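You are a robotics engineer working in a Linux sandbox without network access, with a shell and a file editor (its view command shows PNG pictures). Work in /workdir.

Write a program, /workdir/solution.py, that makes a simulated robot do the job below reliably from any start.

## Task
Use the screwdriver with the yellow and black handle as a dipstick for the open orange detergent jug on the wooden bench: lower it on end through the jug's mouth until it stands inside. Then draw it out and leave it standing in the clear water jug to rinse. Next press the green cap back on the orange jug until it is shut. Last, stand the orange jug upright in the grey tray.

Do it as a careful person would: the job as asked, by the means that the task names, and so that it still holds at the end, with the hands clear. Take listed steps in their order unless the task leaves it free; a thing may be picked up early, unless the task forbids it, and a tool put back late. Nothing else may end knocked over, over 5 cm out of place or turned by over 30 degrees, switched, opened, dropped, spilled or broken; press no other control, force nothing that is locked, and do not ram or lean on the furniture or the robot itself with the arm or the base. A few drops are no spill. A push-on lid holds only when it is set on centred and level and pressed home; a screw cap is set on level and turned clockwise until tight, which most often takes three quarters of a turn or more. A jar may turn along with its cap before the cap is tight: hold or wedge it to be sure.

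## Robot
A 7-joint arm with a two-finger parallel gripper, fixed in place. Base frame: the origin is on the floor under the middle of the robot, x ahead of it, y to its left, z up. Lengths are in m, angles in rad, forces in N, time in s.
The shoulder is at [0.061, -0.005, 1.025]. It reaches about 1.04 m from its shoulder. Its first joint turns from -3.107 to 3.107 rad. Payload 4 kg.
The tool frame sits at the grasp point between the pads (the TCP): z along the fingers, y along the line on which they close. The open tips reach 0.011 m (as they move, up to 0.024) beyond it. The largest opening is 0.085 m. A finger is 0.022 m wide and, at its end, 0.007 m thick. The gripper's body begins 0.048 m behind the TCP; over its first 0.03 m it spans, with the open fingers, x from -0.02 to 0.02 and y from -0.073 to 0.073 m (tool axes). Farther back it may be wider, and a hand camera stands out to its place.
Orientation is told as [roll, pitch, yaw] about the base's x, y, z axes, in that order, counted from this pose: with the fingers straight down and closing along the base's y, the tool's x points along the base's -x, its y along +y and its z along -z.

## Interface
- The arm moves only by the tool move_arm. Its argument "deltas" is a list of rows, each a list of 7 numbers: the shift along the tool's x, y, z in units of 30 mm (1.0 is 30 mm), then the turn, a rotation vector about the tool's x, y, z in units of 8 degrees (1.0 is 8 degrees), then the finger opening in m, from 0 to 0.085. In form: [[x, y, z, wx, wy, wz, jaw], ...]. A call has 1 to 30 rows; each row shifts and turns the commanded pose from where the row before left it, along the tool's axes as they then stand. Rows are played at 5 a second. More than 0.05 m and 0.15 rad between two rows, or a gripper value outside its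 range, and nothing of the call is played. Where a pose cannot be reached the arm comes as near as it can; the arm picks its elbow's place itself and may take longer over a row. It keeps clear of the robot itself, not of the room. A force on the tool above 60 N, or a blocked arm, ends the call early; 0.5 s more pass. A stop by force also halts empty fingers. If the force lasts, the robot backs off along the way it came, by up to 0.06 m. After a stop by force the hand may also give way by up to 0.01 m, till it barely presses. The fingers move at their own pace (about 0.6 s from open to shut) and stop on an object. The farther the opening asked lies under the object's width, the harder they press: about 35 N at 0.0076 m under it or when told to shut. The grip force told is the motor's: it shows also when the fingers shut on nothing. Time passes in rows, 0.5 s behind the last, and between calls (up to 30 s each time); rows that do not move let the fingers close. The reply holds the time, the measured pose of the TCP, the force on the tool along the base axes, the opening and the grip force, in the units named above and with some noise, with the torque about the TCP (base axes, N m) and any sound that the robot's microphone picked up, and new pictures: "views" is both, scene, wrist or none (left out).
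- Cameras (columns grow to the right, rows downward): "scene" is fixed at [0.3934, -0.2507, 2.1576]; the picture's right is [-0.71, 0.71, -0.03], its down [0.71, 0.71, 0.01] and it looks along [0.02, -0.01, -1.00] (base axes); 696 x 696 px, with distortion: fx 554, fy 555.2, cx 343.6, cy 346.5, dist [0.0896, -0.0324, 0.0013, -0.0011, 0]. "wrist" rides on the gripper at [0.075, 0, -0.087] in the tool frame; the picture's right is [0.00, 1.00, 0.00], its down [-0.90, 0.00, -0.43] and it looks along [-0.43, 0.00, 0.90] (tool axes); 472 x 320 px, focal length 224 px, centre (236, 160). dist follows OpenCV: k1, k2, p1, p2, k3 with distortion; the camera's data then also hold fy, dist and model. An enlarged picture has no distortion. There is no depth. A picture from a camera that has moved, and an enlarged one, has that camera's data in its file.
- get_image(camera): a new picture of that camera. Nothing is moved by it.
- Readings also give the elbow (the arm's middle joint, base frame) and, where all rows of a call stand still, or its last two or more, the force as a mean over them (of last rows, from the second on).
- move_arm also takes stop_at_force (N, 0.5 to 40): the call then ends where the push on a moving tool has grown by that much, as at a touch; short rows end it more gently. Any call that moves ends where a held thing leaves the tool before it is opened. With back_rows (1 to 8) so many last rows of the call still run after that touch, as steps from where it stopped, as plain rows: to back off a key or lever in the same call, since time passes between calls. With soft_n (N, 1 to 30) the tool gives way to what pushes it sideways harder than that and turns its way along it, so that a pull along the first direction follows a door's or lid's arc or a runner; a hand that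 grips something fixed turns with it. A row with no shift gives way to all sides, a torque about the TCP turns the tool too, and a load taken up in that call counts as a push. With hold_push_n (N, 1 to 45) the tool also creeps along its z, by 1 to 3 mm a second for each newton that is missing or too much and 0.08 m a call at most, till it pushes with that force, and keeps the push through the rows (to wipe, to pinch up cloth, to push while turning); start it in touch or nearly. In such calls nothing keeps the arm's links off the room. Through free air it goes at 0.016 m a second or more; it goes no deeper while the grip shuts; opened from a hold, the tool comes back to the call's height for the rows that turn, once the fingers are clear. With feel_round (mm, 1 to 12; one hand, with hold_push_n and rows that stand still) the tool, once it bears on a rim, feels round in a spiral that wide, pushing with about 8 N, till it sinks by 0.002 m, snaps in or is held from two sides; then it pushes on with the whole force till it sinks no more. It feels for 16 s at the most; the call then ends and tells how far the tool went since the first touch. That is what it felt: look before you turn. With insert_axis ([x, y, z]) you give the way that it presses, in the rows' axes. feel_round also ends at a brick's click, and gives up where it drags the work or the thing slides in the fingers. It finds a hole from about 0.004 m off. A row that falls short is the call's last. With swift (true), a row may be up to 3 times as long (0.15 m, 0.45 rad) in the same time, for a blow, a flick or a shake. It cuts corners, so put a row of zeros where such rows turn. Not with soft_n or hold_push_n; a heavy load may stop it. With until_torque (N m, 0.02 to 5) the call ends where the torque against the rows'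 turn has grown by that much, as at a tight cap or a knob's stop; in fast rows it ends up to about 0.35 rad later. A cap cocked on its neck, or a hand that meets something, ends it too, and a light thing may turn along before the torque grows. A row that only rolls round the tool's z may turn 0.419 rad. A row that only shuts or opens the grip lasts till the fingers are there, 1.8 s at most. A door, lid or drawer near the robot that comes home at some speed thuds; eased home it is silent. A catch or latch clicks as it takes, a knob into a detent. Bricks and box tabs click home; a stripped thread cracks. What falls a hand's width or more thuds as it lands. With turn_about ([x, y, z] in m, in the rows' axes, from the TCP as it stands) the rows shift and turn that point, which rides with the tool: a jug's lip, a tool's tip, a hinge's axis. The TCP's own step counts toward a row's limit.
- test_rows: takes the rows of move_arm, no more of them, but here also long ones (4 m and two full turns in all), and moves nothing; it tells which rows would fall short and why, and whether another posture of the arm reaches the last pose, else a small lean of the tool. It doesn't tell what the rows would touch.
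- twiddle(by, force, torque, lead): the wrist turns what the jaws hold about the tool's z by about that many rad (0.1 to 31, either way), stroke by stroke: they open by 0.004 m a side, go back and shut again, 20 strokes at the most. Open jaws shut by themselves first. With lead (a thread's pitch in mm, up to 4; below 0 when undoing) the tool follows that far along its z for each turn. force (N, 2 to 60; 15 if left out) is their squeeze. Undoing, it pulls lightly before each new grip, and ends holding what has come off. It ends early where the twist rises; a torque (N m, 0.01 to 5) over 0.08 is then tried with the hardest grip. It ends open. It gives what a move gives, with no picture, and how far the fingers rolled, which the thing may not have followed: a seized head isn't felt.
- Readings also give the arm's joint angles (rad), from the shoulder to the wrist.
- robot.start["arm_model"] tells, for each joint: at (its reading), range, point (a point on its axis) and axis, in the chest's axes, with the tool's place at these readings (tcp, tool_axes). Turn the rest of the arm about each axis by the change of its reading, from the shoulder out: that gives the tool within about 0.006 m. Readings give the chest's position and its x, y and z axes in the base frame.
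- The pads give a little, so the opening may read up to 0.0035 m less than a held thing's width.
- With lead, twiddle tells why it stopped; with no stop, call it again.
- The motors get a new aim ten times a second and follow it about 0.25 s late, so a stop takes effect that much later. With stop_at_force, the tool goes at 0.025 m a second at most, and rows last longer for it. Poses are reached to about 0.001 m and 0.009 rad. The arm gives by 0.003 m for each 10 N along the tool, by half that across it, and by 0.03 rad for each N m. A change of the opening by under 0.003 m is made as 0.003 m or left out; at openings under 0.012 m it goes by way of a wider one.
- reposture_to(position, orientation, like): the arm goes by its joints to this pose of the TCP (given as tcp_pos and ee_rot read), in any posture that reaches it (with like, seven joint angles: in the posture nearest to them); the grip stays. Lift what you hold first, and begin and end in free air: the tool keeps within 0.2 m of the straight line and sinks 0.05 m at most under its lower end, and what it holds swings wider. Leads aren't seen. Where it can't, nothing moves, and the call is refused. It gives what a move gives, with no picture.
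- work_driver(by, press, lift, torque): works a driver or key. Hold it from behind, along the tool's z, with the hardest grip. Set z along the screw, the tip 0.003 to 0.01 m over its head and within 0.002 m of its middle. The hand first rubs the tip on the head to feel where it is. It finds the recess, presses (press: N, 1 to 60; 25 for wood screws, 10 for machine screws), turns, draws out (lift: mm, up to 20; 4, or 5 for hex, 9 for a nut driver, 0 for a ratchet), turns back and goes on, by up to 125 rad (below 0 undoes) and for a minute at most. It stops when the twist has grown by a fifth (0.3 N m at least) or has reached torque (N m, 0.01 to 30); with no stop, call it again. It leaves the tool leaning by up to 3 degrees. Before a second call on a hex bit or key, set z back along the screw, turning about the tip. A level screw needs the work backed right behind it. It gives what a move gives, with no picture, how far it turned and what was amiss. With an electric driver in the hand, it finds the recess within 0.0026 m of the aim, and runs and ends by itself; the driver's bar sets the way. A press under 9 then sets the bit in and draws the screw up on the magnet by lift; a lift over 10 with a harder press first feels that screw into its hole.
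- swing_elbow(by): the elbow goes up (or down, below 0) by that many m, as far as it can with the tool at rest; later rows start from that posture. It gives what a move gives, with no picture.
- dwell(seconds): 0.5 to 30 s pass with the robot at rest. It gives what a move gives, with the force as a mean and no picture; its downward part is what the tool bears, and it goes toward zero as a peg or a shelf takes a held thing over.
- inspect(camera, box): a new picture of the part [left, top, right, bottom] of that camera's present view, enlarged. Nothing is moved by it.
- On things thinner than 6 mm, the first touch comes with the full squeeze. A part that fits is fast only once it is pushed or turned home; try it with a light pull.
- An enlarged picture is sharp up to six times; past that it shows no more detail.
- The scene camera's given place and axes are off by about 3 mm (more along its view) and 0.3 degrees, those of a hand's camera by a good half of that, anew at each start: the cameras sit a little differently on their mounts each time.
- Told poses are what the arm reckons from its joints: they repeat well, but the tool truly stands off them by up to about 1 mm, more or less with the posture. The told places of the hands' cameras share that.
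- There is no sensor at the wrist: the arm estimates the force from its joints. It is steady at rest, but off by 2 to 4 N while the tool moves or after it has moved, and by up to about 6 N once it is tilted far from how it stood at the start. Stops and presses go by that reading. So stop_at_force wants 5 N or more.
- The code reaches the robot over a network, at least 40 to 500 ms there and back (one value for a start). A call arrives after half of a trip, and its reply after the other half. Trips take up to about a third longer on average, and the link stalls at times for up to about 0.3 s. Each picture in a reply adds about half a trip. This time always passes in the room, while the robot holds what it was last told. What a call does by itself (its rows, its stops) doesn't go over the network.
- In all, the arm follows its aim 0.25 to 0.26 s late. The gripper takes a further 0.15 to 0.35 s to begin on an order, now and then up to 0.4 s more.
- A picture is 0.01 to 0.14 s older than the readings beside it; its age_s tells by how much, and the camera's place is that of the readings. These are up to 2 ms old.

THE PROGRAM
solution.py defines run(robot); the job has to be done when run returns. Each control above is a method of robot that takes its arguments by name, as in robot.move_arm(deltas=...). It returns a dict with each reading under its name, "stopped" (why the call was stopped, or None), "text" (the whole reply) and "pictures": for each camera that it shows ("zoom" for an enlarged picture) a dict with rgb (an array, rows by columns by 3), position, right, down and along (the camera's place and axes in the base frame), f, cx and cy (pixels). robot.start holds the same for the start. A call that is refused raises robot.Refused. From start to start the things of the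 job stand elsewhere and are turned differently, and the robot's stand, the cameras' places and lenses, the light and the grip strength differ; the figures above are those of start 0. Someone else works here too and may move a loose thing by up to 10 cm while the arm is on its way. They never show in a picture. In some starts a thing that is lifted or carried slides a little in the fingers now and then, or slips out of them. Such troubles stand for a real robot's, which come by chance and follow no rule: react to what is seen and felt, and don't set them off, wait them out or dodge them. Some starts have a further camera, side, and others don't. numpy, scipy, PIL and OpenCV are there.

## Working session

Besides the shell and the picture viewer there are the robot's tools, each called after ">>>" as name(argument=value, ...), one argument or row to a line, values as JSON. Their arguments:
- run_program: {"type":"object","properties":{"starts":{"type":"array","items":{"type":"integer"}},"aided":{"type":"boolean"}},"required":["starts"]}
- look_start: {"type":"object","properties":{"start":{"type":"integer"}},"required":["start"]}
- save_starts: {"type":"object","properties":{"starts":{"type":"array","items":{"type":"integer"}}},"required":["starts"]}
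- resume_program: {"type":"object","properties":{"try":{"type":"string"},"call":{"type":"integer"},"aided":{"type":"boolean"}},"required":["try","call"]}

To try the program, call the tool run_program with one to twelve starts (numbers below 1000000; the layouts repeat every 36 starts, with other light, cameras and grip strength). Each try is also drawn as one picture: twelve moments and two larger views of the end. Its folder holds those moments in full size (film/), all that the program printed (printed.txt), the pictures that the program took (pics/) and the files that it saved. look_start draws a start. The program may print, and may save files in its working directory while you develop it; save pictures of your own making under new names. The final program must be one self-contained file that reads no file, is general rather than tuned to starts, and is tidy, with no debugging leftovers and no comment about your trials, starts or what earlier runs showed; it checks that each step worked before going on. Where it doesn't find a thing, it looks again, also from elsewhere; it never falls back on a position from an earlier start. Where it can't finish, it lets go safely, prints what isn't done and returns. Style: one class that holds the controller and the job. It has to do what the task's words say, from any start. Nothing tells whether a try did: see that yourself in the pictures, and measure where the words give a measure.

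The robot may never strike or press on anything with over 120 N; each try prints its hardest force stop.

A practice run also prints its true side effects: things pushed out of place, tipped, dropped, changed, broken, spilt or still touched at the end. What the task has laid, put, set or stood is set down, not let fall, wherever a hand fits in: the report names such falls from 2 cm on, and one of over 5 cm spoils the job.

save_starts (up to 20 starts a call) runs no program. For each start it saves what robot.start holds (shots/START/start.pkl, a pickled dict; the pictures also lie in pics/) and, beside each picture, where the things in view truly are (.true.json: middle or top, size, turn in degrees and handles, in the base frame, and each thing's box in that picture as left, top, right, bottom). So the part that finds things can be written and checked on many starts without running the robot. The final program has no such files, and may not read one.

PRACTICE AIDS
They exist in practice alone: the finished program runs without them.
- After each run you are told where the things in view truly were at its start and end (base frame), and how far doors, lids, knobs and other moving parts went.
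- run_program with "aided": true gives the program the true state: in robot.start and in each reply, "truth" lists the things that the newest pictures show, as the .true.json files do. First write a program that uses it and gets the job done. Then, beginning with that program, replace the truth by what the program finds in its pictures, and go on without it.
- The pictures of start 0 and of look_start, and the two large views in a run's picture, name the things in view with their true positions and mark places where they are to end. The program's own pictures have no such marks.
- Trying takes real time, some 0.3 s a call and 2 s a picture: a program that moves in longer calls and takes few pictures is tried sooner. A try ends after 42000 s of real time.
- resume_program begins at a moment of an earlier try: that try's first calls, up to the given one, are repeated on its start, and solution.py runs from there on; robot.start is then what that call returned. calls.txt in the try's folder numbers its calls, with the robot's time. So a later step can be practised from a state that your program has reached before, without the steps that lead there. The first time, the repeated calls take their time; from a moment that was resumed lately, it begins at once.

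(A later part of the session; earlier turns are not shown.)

```bash
cd /workdir; sed -n 420,780p dev/sol.py
```

```text
    def cap_over_neck(self, azimuth, height):
        return tool_for(np.r_[self.things[JUG][:3] + height * UP, azimuth, 0], self.held[CAP])

    def plan_capping(self):
        paths, costs = [], []
        for azimuth in self.headings(self.things[JUG]):
            above = self.cap_over_neck(azimuth, 0.205)
            before = above - np.r_[0.105 * heading(azimuth), 0, 0]
            paths.append([before, above, self.cap_over_neck(azimuth, SEAT)])
            costs.append(0.3 * abs(azimuth - bearing(above)) + 10 * self.overhang(before))
        return self.choose(paths, costs, skip=[JUG], low=True)

    def set_cap_on(self):
        azimuth = self.approach(JUG, self.plan_capping)[0][3]
        self.move(self.cap_over_neck(azimuth, 0.19), step=0.02)
        self.settle(self.cap_over_neck(azimuth, RIM[JUG] + 0.008))
        seated = self.cap_over_neck(azimuth, SEAT)
        if self.feel(seated - 0.012 * RISE, 6, step=0.002):
            raise RuntimeError('the cap did not meet the neck')
        if self.pose[2] > seated[2] + 0.006:  # caught on the rim
            down = -tool_axes(self.pose)[2]
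            self.play([[0] * 7] * 5, hold_push_n=10, feel_round=5, insert_axis=down.tolist())
            self.fit_held(self.look())
            if carried(self.pose, self.held[CAP])[2] > self.things[JUG][2] + SEAT + 0.007:
                raise RuntimeError('the cap is caught on the rim')
        self.release(OPEN)
        self.move(self.pose + 0.06 * RISE, step=0.015)
        self.observe(CAP)
        if not self.cap_is_seated():
            raise RuntimeError('the cap does not sit on the neck')

    def plan_press(self):
        top = self.things[CAP][:3] + CAP_HEIGHT * UP
        paths, costs = [], []
        for azimuth, tilt in itertools.product(self.headings(top), (LOOK_DOWN, 0.6)):
            touch = tool_for(np.r_[top, azimuth, tilt], FINGERTIP)
            paths.append([touch + 0.04 * RISE, touch])
            costs.append(span(self.pose, touch) + tilt)
        return self.choose(paths, costs, skip=[CAP, JUG])

    def press_cap(self):
        """Presses the middle of the cap with the shut fingers, ever harder, until it snaps."""
        above, touch = self.approach(CAP, self.plan_press)
        self.grip(0)
        self.heard = ''
        if self.feel(touch - 0.012 * RISE, 6, step=0.003):
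            raise RuntimeError('the fingers did not meet the cap')
        for _ in range(18):
            if 'snap' in self.heard or self.reading['ft_force'][2] > 48:
                break
            self.move(self.pose - 0.0025 * RISE)
        self.move(above, step=0.015)
        self.grip(OPEN)
        self.observe(CAP)
        if not self.cap_is_seated():
            raise RuntimeError('the cap did not stay on the neck')

    def cap_is_up(self):
        return CAP not in self.held and self.things[CAP][2] > TOP + SEAT / 2

    def cap_is_seated(self):
        return (self.cap_is_up() and apart(self.things[CAP], self.things[JUG]) < 0.012
                and self.things[CAP][2] < self.things[JUG][2] + SEAT + 0.007)

    # ---- The shut jug ----

    def place_in_tray(self, start, hold):
        """The tool's best pose for standing the jug in the tray, and how awkward that is."""
        tray = self.things[TRAY]
        end, askew = block((0, np.pi), np.radians([0, 20, -20, 35, -35]))[:, :2].T
        middles = tray[:3] + FLOOR * UP - 0.015 * heading(tray[3] + end)
        goals = tool_for(np.c_[middles, tray[3] + end + askew, 0 * end], hold)
        room = self.room_to_stand(goals, {JUG: hold}, [CAP, TRAY])
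        backward = ((start - tray)[:3] * heading(goals[:, 3])).sum(1) / apart(start, tray)
        costs = (0.3 * np.abs(askew) + 0.3 * np.abs(goals[:, 3] - bearing(goals)) + span(start, goals)
                 + 0.5 * np.maximum(backward, 0) + crowding(room))
        return goals[np.argmin(costs)], costs.min()

    def plan_jug_grasp(self):
        jug = self.things[JUG]
        paths, costs = [], []
        for azimuth, tilt in itertools.product(self.headings(jug), (LOOK_DOWN, 0.6)):
            grasp = np.r_[self.things[CAP][:2], jug[2] + SEAT + CAP_GRIP, azimuth, tilt]
            paths.append([grasp + 0.06 * RISE, grasp])
            costs.append(self.place_in_tray(grasp, hold_on(grasp, jug))[1]
                         + tilt + 0.3 * abs(azimuth - bearing(jug)))
        return self.choose(paths, costs, skip=[CAP, JUG])

    def carry_to_tray(self):
        """Carries the jug just over the tray's rim, with a last look at the tray from aside."""
        for _ in range(4):
            tray = self.things[TRAY]
            goal, cost = self.place_in_tray(self.pose, self.held[JUG])
            if np.isinf(cost):
                raise RuntimeError('no room for the hand at the tray')
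            above = goal + 0.036 * RISE
            aside = above + (self.pose - above) * min(1, 0.16 / apart(self.pose, above))
            if self.clearance(aside[None], [TRAY]) > 0.02:
                self.travel(aside, [TRAY])
            view = self.look()
            self.check_jug_follows(view)
            self.update(view, TRAY)
            if apart(tray, self.things[TRAY]) < 0.012:
                self.travel(above, [TRAY])
                return goal
        raise RuntimeError('the tray does not stay in one place')

    def check_jug_follows(self, view):
        left, lifted = self.things[JUG], view['held'][JUG]
        views = self.unhidden([view], JUG, left)
        if (self.match(views, JUG, left) > GOOD_MATCH
                and self.score(views, JUG, left) > self.score(views, JUG, lifted)):
            del self.held[JUG]
            raise RuntimeError('the cap came off the jug')

    def jug_is_in_tray(self):
        tray = self.things[TRAY]
        along, across, _ = np.abs((self.things[JUG] - tray)[:3] @ thing_axes(tray))
        return along < 0.05 and across < 0.02

    # ---- Handling ----

    def headings(self, point):
        return bearing(point) + np.radians(np.arange(-90, 91, 15))

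    def approach(self, name, plan):
        """Goes to the start of a planned path and looks; plans anew while the thing has moved."""
        for _ in range(4):
            path, before = plan(), self.things[name]
            self.travel(path[0])
            self.observe(name)
            after = self.things[name]
            turned = name == DRIVER and after[4] == 0 and abs(wrap(after[3] - before[3])) > 0.06
            if apart(before, after) < 0.012 and not turned:
                return [pose + (after - before) * (1, 1, 0, 0, 0) for pose in path]
        raise RuntimeError(f'the {name} does not stay in one place')

    def take(self, *names, level=False):
        opening = self.jaw
        if abs(self.grip(0) - WIDTH[names[0]]) > 0.006:
            self.grip(opening)
            raise RuntimeError(f'the fingers missed the {names[0]}')
        self.things[CAP][3] = self.pose[3]  # a round thing may as well face like the hand
        self.held = {name: hold_on(self.pose, self.things[name]) for name in names}
        self.level = level

    def resting(self):
        return {name: pose for name, pose in self.things.items() if name not in self.held}

    def release(self, opening):
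        self.things.update({name: carried(self.pose, hold) for name, hold in self.held.items()})
        self.held, self.level = {}, False
        self.grip(opening)

    def check_grip(self):
        if self.held and self.reading['grip_width'] < 0.004:
            lost = ' and the '.join(self.held)
            self.held, self.level = {}, False
            raise RuntimeError(f'the {lost} slipped from the fingers')

    def set_down(self, goal, opening):
        """Lowers the load until it bears, near the goal's height, and lets go."""
        if self.feel(goal - 0.015 * RISE, 6, step=0.002):
            self.held.pop(JUG, None)  # if it was thought to hang on its cap, it doesn't
            raise RuntimeError('the load found nothing to stand on')
        if self.pose[2] > goal[2] + 0.018:
            raise RuntimeError('the load met something on its way down')
        self.release(opening)

    def free_spots(self, name, hold):
        """Poses on the bench where the thing, held so, can be put and taken again."""
        xy = block(np.arange(0.06, 0.24, 0.03), np.arange(-0.4, 0.41, 0.04), [PATCH[name][3]])
        spots = np.array([(*point, angle, 0) for point in place(self.bench, xy)
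                          for angle in np.radians(np.arange(0, 360, 15))])
        balls = np.array(BULK[name])[:, :3]
        inward = self.on_bench(spots[:, None, :3] + balls @ thing_axes(spots).swapaxes(1, 2))[..., 0]
        spots = spots[(inward.min(1) > 0.03) & (inward.max(1) < 0.27)]
        return spots[self.room_to_stand(tool_for(spots, hold), {name: hold}) > 0.025]

    def room_to_stand(self, poses, held, skip=()):
        return np.minimum(*(self.clearance(poses + height * RISE, [*held, *skip], True, held)
                            for height in (0, 0.06)))

    def put_down(self):
        if self.held:
            name = JUG if JUG in self.held else next(iter(self.held))
            goals = tool_for(self.free_spots(name, self.held[name]), self.held[name])
            if not len(goals):
                raise RuntimeError(f'no room to put the {name} down')
            goal = goals[np.argmin(span(self.pose, goals))]
            self.travel(goal + 0.04 * RISE)
            self.set_down(goal, OPEN)
            self.move(self.pose + 0.06 * RISE)

    def let_go_below(self):
        if self.held and not self.feel(np.r_[self.pose[:2], TOP, self.pose[3:]], 6):
            self.release(OPEN)

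    # ---- Looking ----

    def survey(self):
        """Finds the bench and all things from high up, and checks what has been done so far."""
        views, found = [], {}
        for stations in SURVEYS:
            shots = []
            for point in place(self.bench, stations):
                self.travel(tool_for(np.r_[point, self.bench[3], 0.52], CAMERA))
                shots.append(self.shoot())
            if self.wood is None:
                self.wood = np.median(self.chroma(shots[1]['rgb'])[60:170, 100:380], (0, 1))
            views += [self.prepare(shot) for shot in shots]
            if not self.things:
                self.find_bench(views)
            found = {name: self.locate(views, name) for name in THINGS if name not in self.held}
            if all(found.values()):
                self.rinsing &= self.driver_stands_in() == WATER
                self.shut &= self.cap_is_seated()
                self.stowed &= self.shut and self.jug_is_in_tray()
                return
        raise RuntimeError('not seen: ' + ', '.join(name for name in found if not found[name]))

    def find_bench(self, views):
        points = place(self.bench, block(np.arange(-0.09, 0.1, 0.03), (-0.05, 0, 0.05)))
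        pose = max((np.r_[point, self.bench[3:]] for point in points),
                   key=lambda pose: self.score(views, BENCH, pose))
        self.bench = self.refine(views, BENCH, pose, np.vstack([2 * SLIDE, TURN / 6]), 4)

    def look_at(self, name, height, backs):
        """Observes a thing with the camera at this height, and the first of these distances back."""
        middle = middle_of(name, self.things[name])
        paths, costs = [], []
        for azimuth, tilt, back in itertools.product(self.headings(middle), (0.45, 0.6, 0.3, 0.8), backs):
            point = np.r_[middle[:2], TOP + height] - back * heading(azimuth)
            pose = tool_for(np.r_[point, azimuth, tilt], CAMERA)
            paths.append([pose])
            costs.append(abs(tilt - LOOK_DOWN) + 0.3 * abs(azimuth - bearing(middle))
                         + 5 * abs(back - backs[0]) + 5 * self.overhang(pose))
        self.travel(self.choose(paths, costs)[0])
        self.observe(name)

    def look_down_at(self, name):
        self.look_at(name, self.things[name][2] - TOP + 0.26, (0, 0.04, 0.08, 0.14))

    def look_aslant_at(self, jug):
        """Looks at a jug from where neither its cap nor a thing in the hand hides it."""
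        self.look_at(jug, 0.37, (0.11, 0.14, 0.09, 0.17))

    def observe(self, name):
        view = self.look()
        self.fit_held(view)
        if not self.update(view, name):
            raise RuntimeError(f'the {name} is not seen where it was')

    def update(self, view, name):
        """Locates this thing anew, and any other whose place is in view but doesn't match."""
        for other, pose in self.resting().items():
            views = self.unhidden([view], other, pose)
            if (other != name and self.share_seen(views, other, pose) > 0.4
                    and self.match(views, other, pose) < GOOD_MATCH):
                self.locate([view], other, 0.16)
        return self.locate([view], name, 0.16)

    def locate(self, views, name, within=None):
        """Keeps the best fit of a thing, anywhere or this near to its last place, if it is good."""
        starts = self.search(views, name) + (self.search(views, CAP, SEAT) if name == CAP else [])
        fits = [self.fit(views, name, pose) for pose in starts]
        if name == DRIVER:
            fits += self.standing_fits(views)
        if within:
            fits = [fit for fit in fits if apart(fit[1], self.things[name]) < within]
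        if name in self.things and name != CAP:
            x, y, _, azimuth, _ = self.things[name]
            merit, pose = self.fit(views, name, np.array([x, y, TOP + PATCH[name][3], azimuth, 0]))
            fits.append((merit + 0.05, pose))
        merit, pose = max(fits, key=lambda fit: fit[0], default=(0, None))
        if merit > GOOD_MATCH:
            self.things[name] = pose
        return merit > GOOD_MATCH

    def fit(self, views, name, pose):
        """The best pose near this one, and its merit; little seen or oddly placed counts less."""
        views = self.unhidden(views, name, pose)
        if name != CAP:
            steps = np.vstack([SLIDE, TURN])
        else:
            steps = np.vstack([SLIDE, LIFT]) if pose[2] > TOP + SEAT / 2 else SLIDE
        pose = self.refine(views, name, pose, steps)
        inward = self.on_bench(middle_of(name, pose))[0]
        return (self.match(views, name, pose) * min(1, 3 * self.share_seen(views, name, pose))
                - 10 * max(0.015 - inward, inward - 0.31, 0)), pose

    def standing_fits(self, views):
        """The screwdriver standing in a jug: its lean follows from where the butt is."""
        jugs = [self.things[jug] for jug in (JUG, WATER) if jug in self.things]
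        for pose in self.search(views, BUTT) if jugs else []:
            pose = self.refine(views, BUTT, pose, SLIDE)
            jug = min(jugs, key=lambda jug: apart(jug, pose))
            if apart(jug, pose) < 0.1:
                x, y = (pose - jug)[:2]
                lean = np.arcsin((np.hypot(x, y) + TIP_OFFSET) / LENGTH)
                pose[2:] = TOP + FLOOR + LENGTH * np.cos(lean), np.arctan2(y, x), np.pi / 2 - lean
                pose = self.refine(views, BUTT, pose, SLIDE / 2)
                yield self.match(views, BUTT, pose), pose

    def search(self, views, name, raised=0):
        """Rough poses of a thing, from the patches of its colour anywhere on the bench."""
        colour, height, radius, origin = PATCH[name]
        xs, ys = np.arange(-0.04, 0.4, 0.005), np.arange(-0.52, 0.52, 0.005)
        grid = place(self.bench, block(xs, ys, [height + raised])).reshape(len(xs), len(ys), 3)
        votes = count = 0
        for view in views:
            at = self.project(view, grid).astype(np.float32)
            evidence = np.maximum(view['evidence'][..., CODE[colour]], 0)
            votes += cv2.remap(evidence, at, None, cv2.INTER_LINEAR)
            count += cv2.remap(view['seen'], at, None, cv2.INTER_NEAREST)
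        votes = cv2.GaussianBlur(votes / np.maximum(count, 1), (0, 0), radius / 0.005,
                                 borderType=cv2.BORDER_CONSTANT)
        peaks = (votes == cv2.dilate(votes, np.ones((5, 5)))) & (votes > 0.15)
        poses = []
        for x, y, _ in grid[peaks][np.argsort(-votes[peaks])[:6]]:
            pose = np.array([x, y, TOP + origin + raised, 0, np.pi / 2 if name == BUTT else 0])
            if name not in (CAP, BUTT):
                clear = self.unhidden(views, name, pose)
                for rounds in (2, 0):
                    turned = pose + np.outer(np.radians(np.arange(0, 360, 7.5)), np.eye(5)[3])
                    pose = max(turned, key=lambda pose: self.score(clear, name, pose))
                    pose = self.refine(clear, name, pose, np.vstack([SLIDE, TURN]), rounds)
            poses.append(pose)
        return poses

    def fit_held(self, view):
        """Measures how the screwdriver or the cap sits in the fingers."""
        if len(self.held) != 1:
            return
        (name, hold), = self.held.items()
        pose, axes = carried(self.pose, hold), tool_axes(self.pose)
        pivot = self.pose[:3] + 0.013 * axes[:, 2] * (name == DRIVER)
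        if name == DRIVER:
            def swung(angle):
                arm = Rotation.from_rotvec(angle * axes[:, 1]).apply(pose[:3] - pivot)
                return np.r_[pivot + arm, pose[3], pose[4] + angle]
            angle = max(np.radians(np.arange(-40, 61, 4)),
                        key=lambda a: self.score([view], name, swung(a)) - 100 * abs(a))
            pose = swung(angle)
        sight = pose[:3] - view['position']
        sight /= np.linalg.norm(sight)
        shifts = np.array([axes[:, 1], np.cross(sight, axes[:, 1]), 2 * sight]) * 0.002
        pitch = np.r_[0.002 * heading(pose[3]) * (name == CAP), 0, 0.05]
        pose = self.refine([view], name, pose, np.vstack([np.pad(shifts, [(0, 0), (0, 2)]), pitch]), 5)
        if self.match([view], name, pose, PATCH[name][0]) < GOOD_MATCH:
            raise RuntimeError(f'the {name} is not seen in the fingers')
        self.held[name] = hold_on(self.pose, pose)

    def is_below(self, view, jug):
        """Whether the jug shows through the gap between the fingers."""
        views = self.unhidden([view], jug, self.things[jug])
        return self.match(views, jug, self.things[jug], PATCH[jug][0]) > 0.25

    # ---- Pictures ----

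    def shoot(self):
```

```bash
cd /workdir; sed -n 780,1110p dev/sol.py; cat dev/dbg.py dev/ed.py dev/fake.py
```

```text
    def shoot(self):
        picture = self.play([[0] * 6 + [self.jaw]], views='wrist')['pictures']['wrist']
        self.rebase()
        self.check_grip()
        return dict(picture, position=picture['position'] + tool_axes(self.pose) @ self.mount,
                    opening=self.reading['grip_width'],
                    held={name: carried(self.pose, hold) for name, hold in self.held.items()})

    def look(self):
        return self.prepare(self.shoot())

    @staticmethod
    def chroma(rgb):
        log = np.log(cv2.GaussianBlur(rgb.astype(np.float32), (0, 0), 0.7) + 4)
        return log[..., :2] - log[..., 1:]

    def prepare(self, shot):
        """Adds to a picture the evidence for each colour, from -1 to 1, and where it counts."""
        rgb = shot['rgb']
        a, b = np.moveaxis(self.chroma(rgb) - self.wood, 2, 0)
        redder = (a - 0.17 * b + 0.045 + 0.06 * (rgb[..., 0] > 243)) / 0.05
        pale, tint = -0.6 * a - 0.8 * b, 0.8 * a - 0.6 * b
        neutral = np.minimum((0.17 - np.abs(tint)) / 0.05, (0.62 - pale) / 0.08)
        light = cv2.GaussianBlur(rgb.mean(2), (0, 0), 0.7)
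        wood = (0.075 - np.hypot(a, b)) / 0.04
        orange = np.minimum((0.3 * a + b - 0.16) / 0.1, (a + 0.15) / 0.05)
        label = np.minimum(np.minimum((pale - 0.2) / 0.1, neutral), 0)  # neither for nor against
        tests = dict(
            none=[0 * a], blank=[0 * a], orange=[np.maximum(orange, label)],
            yellow=[(b - a - 0.17) / 0.1, -redder, (b + 0.1) / 0.1, (a + 0.3) / 0.08],
            black=[(pale - 0.15) / 0.1, neutral, (120 - light) / 20],
            steel=[(pale - 0.15) / 0.1, neutral], green=[(-tint - 0.13) / 0.08, (pale - 0.2) / 0.15],
            blue=[(pale - 0.55) / 0.15, (tint + 0.2) / 0.08], water=[(pale - 0.12) / 0.08, neutral],
            grey=[(pale - 0.2) / 0.12, neutral], wood=[wood], other=[-wood])
        evidence = np.dstack([np.min(tests[colour], 0) for colour in COLOURS])
        seen = np.ones(a.shape, np.uint8)
        seen[305:, 172:300] = 0
        wide, narrow = FINGER_OUTLINE
        finger = wide + (narrow - wide) * (OPEN - shot['opening']) / 0.052
        for outline in (finger, finger * (-1, 1) + (472, 0)):
            cv2.fillPoly(seen, [outline.astype(np.int32)], 0)
        seen = cv2.erode(seen, np.ones((5, 5)))
        return dict(shot, seen=seen,
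                    evidence=np.clip(evidence, -1, 1).astype(np.float32) * seen[..., None])

    def unhidden(self, views, name, pose):
        """The views without what is hidden by things that are held or stand taller."""
        def top(name, pose):
            return place(pose, np.array(BULK[name])[:, :3])[:, 2].max()
        taller = {other: at for other, at in self.resting().items() if top(other, at) > top(name, pose)}
        result = []
        for view in views:
            cover = np.zeros_like(view['seen'])
            for other, at in {**taller, **view['held']}.items():
                if other != name:
                    label, box = self.render(view, other, at)
                    cover[box] |= label
            free = cv2.dilate(cover, np.ones((11, 11))) == 0
            result.append(dict(view, seen=view['seen'] * free,
                               evidence=view['evidence'] * free[..., None]))
        return result

    @staticmethod
    def project(view, points):
        axes = np.array([view['right'], view['down'], view['along']])
        ray = (points - view['position']) @ axes.T
        return (ray[..., :2] / np.maximum(ray[..., 2:], 0.02) * view['f']
                + (view['cx'] - 0.5, view['cy'] - 0.5))

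    def render(self, view, name, pose):
        """A thing's colour codes, drawn into the box of the picture that holds it."""
        axes = thing_axes(pose).T
        parts = [(colour, pose[:3] + points @ axes) for colour, points in PARTS[name]]
        parts.sort(key=lambda part: (part[0] != 'water',
                                     -np.linalg.norm(part[1].mean(0) - view['position'])))
        hulls = [cv2.convexHull(self.project(view, points).astype(np.float32))[:, 0]
                 for _, points in parts]
        corners, size = np.vstack(hulls), np.array(view['seen'].shape[::-1])
        low = np.clip(corners.min(0) - 8, 0, size - 1).astype(int)
        high = np.clip(corners.max(0) + 9, low + 1, size).astype(int)
        label = np.zeros((high - low)[::-1], np.uint8)
        for (colour, _), hull in zip(parts, hulls):
            out = hull - hull.mean(0)  # drawing adds half a pixel all round
            hull = hull - 0.5 * out / np.maximum(np.hypot(*out.T), 0.5)[:, None]
            cv2.fillConvexPoly(label, ((hull - low) * 16).round().astype(np.int32), CODE[colour], 8, 4)
        return label, np.s_[low[1]:high[1], low[0]:high[0]]

    def score(self, views, name, pose):
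        total = 0
        for view in views:
            label, box = self.render(view, name, pose)
            evidence = np.take_along_axis(view['evidence'][box], label[..., None], 2)[..., 0]
            total += (evidence * WEIGHTS[label]).sum()
        return total

    def refine(self, views, name, pose, steps, rounds=6):
        best = self.score(views, name, pose)
        for size in 0.5 ** np.arange(rounds):
            for _ in range(8):
                before = best
                for step in np.vstack([steps, -steps]) * size:
                    score = self.score(views, name, pose + step)
                    if score > best:
                        best, pose = score, pose + step
                if best == before:
                    break
        return pose

    def match(self, views, name, pose, only=None):
        """How well each colour of a thing is borne out, and ends at its outline: 1 at best."""
        hits, areas = np.zeros((2, len(COLOURS)))
        halo_colour, halo_weight = HALO[name]
        spill, ring = 0, 1
        for view in views:
            label, box = self.render(view, name, pose)
            evidence, seen = view['evidence'][box], view['seen'][box]
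            own = np.take_along_axis(evidence, label[..., None], 2)
            hits += np.bincount(label.ravel(), own.ravel(), len(hits))
            areas += np.bincount(label.ravel(), seen.ravel(), len(hits))
            halo = ((cv2.dilate(label, np.ones((15, 15))) > 0)
                    & (cv2.dilate(label, np.ones((5, 5))) == 0) & (seen > 0))
            spill += np.maximum(evidence[..., CODE[halo_colour]][halo], 0).sum()
            ring += halo.sum()
        shares = (hits - 10) / (areas + 10)
        if only:
            return shares[CODE[only]]
        plain = [CODE[colour] for colour in dict(PARTS[name]) if colour not in ('blank', 'steel')]
        shaft = hits[CODE['steel']] / (areas[CODE['steel']] + 20)
        return shares[plain].mean() + 0.2 * shaft - halo_weight * spill / ring

    def share_seen(self, views, name, pose):
        points = place(pose, np.vstack([points for _, points in PARTS[name]]))
        return max(cv2.remap(view['seen'], self.project(view, points[None]).astype(np.float32), None,
                             cv2.INTER_NEAREST).mean() for view in views)

    # ---- Planning ----

    def on_bench(self, points):
        return (points - self.bench[:3]) @ thing_axes(self.bench)

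    def overhang(self, poses):
        """How far the load is from being well over the bench."""
        if not self.held:
            return 0
        load = self.load_balls(self.held)[:, :3].mean(0)
        return np.maximum(0.03 - self.on_bench(poses[..., :3] + tool_axes(poses) @ load)[..., 0], 0)

    def load_balls(self, held):
        balls = [np.zeros((0, 4))]
        for name, hold in held.items():
            tool = np.array([0, 0, 0, 0, -hold[4]])
            bulk = np.array(BULK[name])
            balls.append(np.c_[place(carried(tool, hold), bulk[:, :3]) @ tool_axes(tool), bulk[:, 3]])
        return np.vstack(balls)

    def clearance(self, poses, skip=(), low=False, held=None):
        """The room round the arm and its load at each pose; below zero where it can't be taken.

        Things in skip are left out; with low, the fingers and the load may be at the bench.
        """
        axes, half = tool_axes(poses), self.reading['grip_width'] / 2
        finger = [(half + 0.002, 0.008, 0.011), (half + 0.004, -0.012, 0.012),
                  (0.028 + 0.6 * half, -0.035, 0.02), (0.04 + 0.3 * half, -0.065, 0.02)]
        working = np.vstack([[(0, side * y, z, r) for side in (-1, 1) for y, z, r in finger],
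                             self.load_balls(self.held if held is None else held)])
        balls = np.vstack([working, HAND_BALLS])
        wrist, elbow, reach = self.arm_at(poses)
        centres = np.concatenate([poses[:, None, :3] + balls[:, :3] @ axes.swapaxes(1, 2),
                                  np.linspace(elbow, wrist, 4, endpoint=False, axis=1)], 1)
        local = self.on_bench(centres)[:, :, None]
        outside = np.maximum(FURNITURE[:, 0::2] - local, local - FURNITURE[:, 1::2])
        gaps = np.linalg.norm(np.maximum(outside, 0), axis=-1) + np.minimum(outside.max(-1), 0)
        gaps[:, :len(working), :3] += 0.1 * low
        gaps = gaps.min(-1)
        for name, pose in self.resting().items():
            if name not in skip:
                bulk = np.array(BULK[name])
                away = centres[:, :, None] - place(pose, bulk[:, :3])
                away[..., 2] = np.maximum(away[..., 2], 0)
                gaps = np.minimum(gaps, (np.linalg.norm(away, axis=-1) - bulk[:, 3]).min(-1))
        gaps = (gaps - np.r_[balls[:, 3], [0.06] * 4]).min(1)
        return np.minimum(gaps, reach + np.where(reach < 0, -0.05, 0.03))

    @staticmethod
    def arm_at(poses):
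        """The wrist, the elbow at its highest, and the margin to the arm's limits."""
        fingers = tool_axes(poses)[..., 2]
        wrist = poses[:, :3] - HAND * fingers
        length = np.linalg.norm(wrist - SHOULDER, axis=1, keepdims=True)
        along = (wrist - SHOULDER) / length
        across = UP - along * along[:, 2:]
        across /= np.linalg.norm(across, axis=1, keepdims=True)
        out = np.clip((UPPER_ARM ** 2 - FOREARM ** 2 + length ** 2) / (2 * length), -UPPER_ARM, UPPER_ARM)
        elbow = SHOULDER + out * along + np.sqrt(UPPER_ARM ** 2 - out ** 2) * across
        bend = np.arccos(np.clip(((wrist - elbow) * fingers).sum(1) / FOREARM, -1, 1))
        twist = np.abs(poses[:, 3] - bearing(wrist))
        return wrist, elbow, np.min([0.725 - length[:, 0], length[:, 0] - 0.26, 0.2 * (1.98 - bend),
                                     0.2 * (2.8 - twist), apart(wrist, SHOULDER) - 0.12], 0)

    def sweep(self, path, skip=(), low=True):
        poses = [np.linspace(a, b, int(span(a, b) / 0.012) + 2) for a, b in zip(path, path[1:])]
        return self.clearance(np.vstack(poses or path), skip, low)

    def choose(self, paths, costs, skip=(), low=False):
        """The best of these paths, by their cost and the room along them."""
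        best, best_cost = None, np.inf
        for i in np.argsort(costs):
            if costs[i] > best_cost:
                break
            cost = costs[i] + crowding(self.sweep(paths[i], skip, low).min())
            if cost < best_cost:
                best, best_cost = paths[i], cost
        if best is None:
            raise RuntimeError('no pose of the arm has room')
        return best

    def route(self, goal, skip):
        """A way to the goal: straight, or where ways that grow from both its ends meet."""
        start = self.pose
        ends = self.clearance(np.array([start, goal]), skip) - 0.004

        def is_free(a, b):  # less than the margin will do near an end that has less
            poses = np.linspace(a, b, int(span(a, b) / 0.012) + 2)
            needed = np.minimum(ends[0] + 0.05 * span(start, poses), ends[1] + 0.05 * span(goal, poses))
            return (self.clearance(poses, skip) >= np.minimum(needed, MARGIN)).all()

        if is_free(start, goal):
            return [goal]
        trees = [[start]], [[goal]]
        for via in self.detours(goal, skip):
            joined = []
            for tree in trees:
                nearest = sorted(tree[1:], key=lambda way: span(way[-1], via))[:2]
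                way = next((way for way in tree[:1] + nearest if is_free(way[-1], via)), None)
                if way:
                    tree.append(way + [via])
                    joined.append(way)
            if len(joined) == 2:
                way, short = joined[0] + [via] + joined[1][::-1], [0]
                while short[-1] < len(way) - 1:
                    short.append(next(i for i in range(len(way) - 1, 0, -1) if i == short[-1] + 1
                                      or is_free(way[short[-1]], way[i])))
                return [way[i] for i in short[1:]]
        raise RuntimeError('no clear way for the arm')

    def detours(self, goal, skip):
        """Free poses to pass through, roughly the nearest first."""
        start, count = self.pose, 1500
        spread = [0.08, 0.08, 0.12 * (JUG not in self.held), 0.3, 0.3 * (not self.level)]
        noise = self.random.normal(size=(count, 5)) * spread * self.random.uniform(0.1, 1.5, (count, 1))
        noise[:, 2] = np.abs(noise[:, 2])
        vias = start + (goal - start) * self.random.uniform(size=(count, 1)).round(1) + noise
        vias = vias[self.clearance(vias, skip) >= MARGIN]
        vias = vias[np.argsort(span(start, vias) + span(vias, goal) + 3 * self.overhang(vias))]
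        lifts = [end + height * RISE for height in (0.05, 0.1, 0.16, 0.24) for end in (start, goal)]
        return [*vias[:40], *lifts, *vias[40::2]]

    # ---- Moving ----

    def play(self, rows, views='none', **options):
        self.reading = self.robot.move_arm(deltas=rows, views=views, **options)
        self.heard += ''.join(line for line in self.reading['text'].splitlines()
                              if line.startswith('heard'))
        return self.reading

    def rebase(self):
        """Takes the measured pose as the one that the next rows start from."""
        self.axes = Rotation.from_euler('xyz', self.reading['ee_rot']).as_matrix() * (-1, 1, -1)
        turn = wrap(np.arctan2(self.axes[0, 1], -self.axes[1, 1]) - self.pose[3])
        tilt = np.arctan2(self.axes[2, 0], -self.axes[2, 2])
        self.pose = np.r_[self.reading['tcp_pos'], self.pose[3] + turn, tilt]

    def move(self, *goals, step=0.03, **options):
        """Goes straight through these poses. Returns False where a wanted touch ends the move."""
        path = []
        for a, b in zip((self.pose,) + goals, goals):
            rows = max(np.linalg.norm((b - a)[:3]) / step, np.hypot(*(b - a)[3:]) / (3.7 * step), 1)
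            path += list(np.linspace(a, b, int(np.ceil(rows)) + 1)[1:])
        for first in range(0, len(path), 30):
            rows = []
            for pose in path[first:first + 30]:
                shift = (pose - self.pose)[:3] @ self.axes / 0.03
                turn = Rotation.from_matrix(self.axes.T @ tool_axes(pose)).as_rotvec()
                rows.append(np.r_[shift, turn / np.radians(8), self.jaw].tolist())
                self.pose, self.axes = pose, tool_axes(pose)
            stopped = self.play(rows, **options)['stopped']
            if stopped:
                self.rebase()
            self.check_grip()
            if stopped and 'as much as was asked' not in stopped:
                raise RuntimeError(f'the arm was {stopped}')
            if stopped:
                return False
        return True

    def feel(self, goal, force, step=0.005):
        return self.move(goal, step=step, stop_at_force=force)

    def lower(self, goal, force=8):
        if not self.feel(goal, force):
            raise RuntimeError('the hand met something on its way')

    def settle(self, goal):
        """Goes to a pose and makes up for what the arm falls short of it."""
        self.move(goal, step=0.012)
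        self.play([[0] * 6 + [self.jaw]])
        self.rebase()
        self.move(goal)

    def travel(self, goal, skip=()):
        step = 0.012 if JUG in self.held else 0.02 if self.held else 0.03
        self.move(*self.route(goal, skip), step=step)
        sag = self.arm_at(goal[None])[1][0, 2] - self.reading['elbow'][2]
        if sag > 0.008:
            self.reading = self.robot.swing_elbow(by=float(sag + 0.01))
        if np.linalg.norm(self.reading['tcp_pos'] - goal[:3]) > 0.003:
            self.settle(goal)

    def grip(self, opening):
        self.jaw = opening
        return self.play([[0] * 6 + [opening]])['grip_width']


def run(robot):
    DetergentJob(robot).run()
"""logging wrapper: prints what the controller believes against the truth (if given); never feeds the truth back"""
import sys,pickle,traceback,numpy as np,sol
from sol import *
np.set_printoptions(precision=3,suppress=True,linewidth=250)
NAMES={JUG:('detergent jug',.0228),WATER:('water jug',.022),CAP:('detergent jug cap',0),TRAY:('odds and ends tray',0),DRIVER:('flat screwdriver',.104)}
def tpose(o,n):
    c=np.array(o['centre']); a=np.radians(o['yaw'])
    if n==DRIVER:
        d=np.array(o['handles'][0])-c; d/=np.linalg.norm(d); return np.r_[c+d*.104,np.arctan2(d[1],d[0]),np.arcsin(d[2])]
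    return np.r_[(c-NAMES[n][1]*heading(a))[:2],c[2]-o['size'][2]/2,a,np.radians(o['tilt'])]
def mm(x): return (np.array(x)*1000).round().astype(int)
class Dbg(DetergentJob):
    def __init__(s,robot):
        s.log=[]; s.T={}; s.f=open('log.txt','w'); s.calls=0; super().__init__(robot)
    def say(s,*a): print('%.0f'%s.reading['time_s'],*a,file=s.f,flush=True)
    def stack(s): return '/'.join(f.name for f in traceback.extract_stack() if f.filename.endswith('sol.py') and f.name not in('run','look','shoot','observe','move','feel','look_at'))
    def play(s,rows,views='none',**k):
        r=super().play(rows,views,**k); s.calls+=1
        h=[l for l in r['text'].splitlines() if l.startswith('heard')]
        if h: s.say('HEARD',h,s.stack())
        if r['stopped'] and 'as much as' not in r['stopped']: s.say('STOP',r['stopped'])
        if r.get('truth'): s.T={n:tpose(o,n) for o in r['truth'] for n in NAMES if NAMES[n][0]==o['name']}
        return r
    def move(s,*g,**k):
        ok=super().move(*g,**k); r=s.reading
        s.say(' mv',s.stack(),g[-1],len(g),'err',mm(r['tcp_pos']-g[-1][:3]),r['ft_force'],r['grip_width'],'' if ok else 'TOUCH'); return ok
    def grip(s,o):
        w=super().grip(o); s.say(' grip',o,w,s.reading['grasp_force']); return w
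    def shoot(s):
        p=super().shoot(); s.log.append(dict(tag=s.stack(),shot=p,T=dict(s.T),reading={k:v for k,v in s.reading.items() if k not in('pictures','truth')},
            state=pickle.loads(pickle.dumps({k:getattr(s,k) for k in('pose','things','held','bench','wood','mount')})))); s.say('PIC',len(s.log)-1,s.stack()); return p
    def locate(s,views,n,within=None):
        old=s.things.get(n); ok=super().locate(views,n,within); p=s.things.get(n)
        s.say('  loc',n,ok,p,'moved',None if old is None else mm((p-old)[:3]),*(('err',mm((p-s.T[n])[:3]),round(np.degrees(wrap(p[3]-s.T[n][3])))) if n in s.T and ok else ()))
        return ok
    def fit_held(s,v):
        super().fit_held(v)
        if len(s.held)==1:
            (n,h),=s.held.items(); p=carried(s.pose,h); e=()
            if n in s.T: t=s.T[n]; e=('err',mm((p-t)[:3]))+(('tip',mm(place(p,(-LENGTH,0,0))-place(t,(-LENGTH,0,0)))) if n==DRIVER else ('true tilt',round(np.degrees(t[4]))))
            s.say('  held',n,mm(h[:3]),'%.1f %.1f'%(np.degrees(h[4]),np.degrees(p[4])),*e)
    def get_clear(s):
        s.say('CLEAR',[t for _,t in s.steps_left()]); super().get_clear()
def run(robot,cls=Dbg):
    J=cls(robot); import builtins; sol.print=lambda *a:(builtins.print('%.0f'%J.reading['time_s'],*a),J.say('TROUBLE',*a))
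    try: J.run()
    except Exception: traceback.print_exc(file=J.f); print(traceback.format_exc()[-400:])
    finally: J.f.close(); pickle.dump(J.log,open('log.pkl','wb'))
import re
F='/workdir/dev/sol.py'
def sub(a,b,n=1):
    s=open(F).read(); assert s.count(a)==n or (n==0 and a in s),(s.count(a),a); open(F,'w').write(s.replace(a,b))
def meth(name,text):
    """replace a method (text may hold several, or be empty)"""
    s=open(F).read(); m=re.search(r'(    @staticmethod\n)?    def %s\(.*?(?=\n    @staticmethod\n|\n    def |\n    # ----|\n\ndef run)'%name,s,re.S); assert m,name
    text=text.strip('\n')
    open(F,'w').write(s[:m.start()]+(text+'\n' if text else '')+s[m.end()+(0 if text else 1):])
"""planning test with a kinematic stub and true poses"""
import sys,json,time,numpy as np,cam,sol
from sol import *
np.set_printoptions(precision=3,suppress=True,linewidth=200)
off=json.load(open('/workdir/dev/off.json'))
LAY=json.load(open('/workdir/dev/layouts.json'))
NAMES={JUG:('detergent jug',.0228),WATER:('water jug',.022),CAP:('detergent jug cap',0),TRAY:('odds and ends tray',0),DRIVER:('flat screwdriver',.104)}
def tpose(T,n):
    k,o=NAMES[n]; t=T[k]; a=np.radians(t['yaw']); p=np.array(t['centre'])-o*heading(a)
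    return np.array([p[0],p[1],TOP+PATCH[n][3],a+(np.pi if n==DRIVER else 0),0])
class R:
    Refused=KeyError
class Fake(DetergentJob):
    def __init__(s,i,seed=None):
        r=R(); r.start=cam.start(i); r.start.pop('pictures'); s.first=True; super().__init__(r); s.reading=dict(r.start)
        s.T={n:tpose(LAY[str(i)],n) for n in NAMES}; u,v=off[str(i)]; s.B=np.r_[cam.uv2xy(u,.457+v),TOP,-np.pi/4,0]; s.notes=[]; s.len=0; s.minroom=1; s.carry=0; s.over=0
        if seed is not None:
            g=np.random.default_rng(seed*100+i); s.bench=s.B
            for _ in range(200):
                n=THINGS[g.integers(5)]; p=s.T[n]+np.r_[heading(g.uniform(0,7))*g.uniform(.04,.1),g.normal()*.3,0]
                b=np.array(BULK[n]); P=place(p,b[:,:3]); L=s.on_bench(P)
                if (L[:,0]-b[:,3]*.8).min()<0 or (L[:,0]+b[:,3]).max()>.29 or (abs(L[:,1])+b[:,3]).max()>.52: continue
                if all((apart(P[:,None],place(s.T[m],np.array(BULK[m])[:,:3]))-b[:,3:]-np.array(BULK[m])[:,3]).min()>.015 for m in THINGS if m!=n): s.T[n]=p; s.notes.append('mv '+n); break
            s.bench=BENCH_SIDE
    def rebase(s):
        if s.first: s.first=False; super().rebase()
    def move(s,*goals,**k):
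        for g in goals:
            d=span(s.pose,g); s.len+=d; s.carry+=d*bool(s.held); s.over=max(s.over,s.overhang(g)); s.pose=g.copy()
        s.reading.update(tcp_pos=s.pose[:3],elbow=s.arm_at(s.pose[None])[1][0]); return True
    def feel(s,goal,force,step=.005):
        if step<.004: s.move(goal+.013*RISE); return False
        return s.move(goal)
    def play(s,rows,**k): s.heard+='snap'; return s.reading
    def grip(s,o):
        s.jaw=o; w=o or (0 if sys._getframe(1).f_code.co_name!='take' else WIDTH[sys._getframe(1).f_locals['names'][0]]); s.reading['grip_width']=w; s.heard='snap'; return w
    def survey(s):
        for p in place(s.bench,SURVEYS[0]): s.travel(tool_for(np.r_[p,s.bench[3],.52],CAMERA))
        if not s.things: s.things=s.T; s.bench=s.B
    def look(s): pass
    def observe(s,n):
        if n==DRIVER and s.things[n][4]<1: s.things[n][4]=0
    def update(s,*a): pass
    def fit_held(s,*a): pass
    def check_jug_follows(s,*a): pass
    def is_below(s,*a): return True
    def plan_lying_grasp(s):
        p=super().plan_lying_grasp()
        if len(p)>2: s.notes.append('shift %.2f t%.1f'%(span(p[1],p[2]),p[1][4]))
        return p
    def route(s,g,skip):
        r=super().route(g,skip)
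        if len(r)>2: s.notes.append('%dvia'%(len(r)-1))
        return r
    def choose(s,paths,costs,skip=(),low=False):
        p=super().choose(paths,costs,skip,low); r=s.sweep(p,skip,low).min()
        if r<.02: s.notes.append('%s %.0f'%(sys._getframe(1).f_code.co_name,r*1000))
        return p
    def press_cap(s): s.reading['ft_force']=[0,0,50]; super().press_cap()
if __name__=='__main__':
  sol.ATTEMPTS=1; Fake.give_up=lambda s:None
  seed=None if sys.argv[1]=='-' else int(sys.argv[1])
  for i in map(int,sys.argv[2:] or range(36)):
    t=time.time(); f=Fake(i,seed); f.run()
    if f.over>.05 or f.len>12.3 or any('via' in n or 'plan' in n or 'look' in n for n in f.notes) or f.steps_left(): print(i,'len %.1f carry %.2f over %.2f'%(f.len,f.carry,f.over),f.notes,'%.0fs'%(time.time()-t))
```

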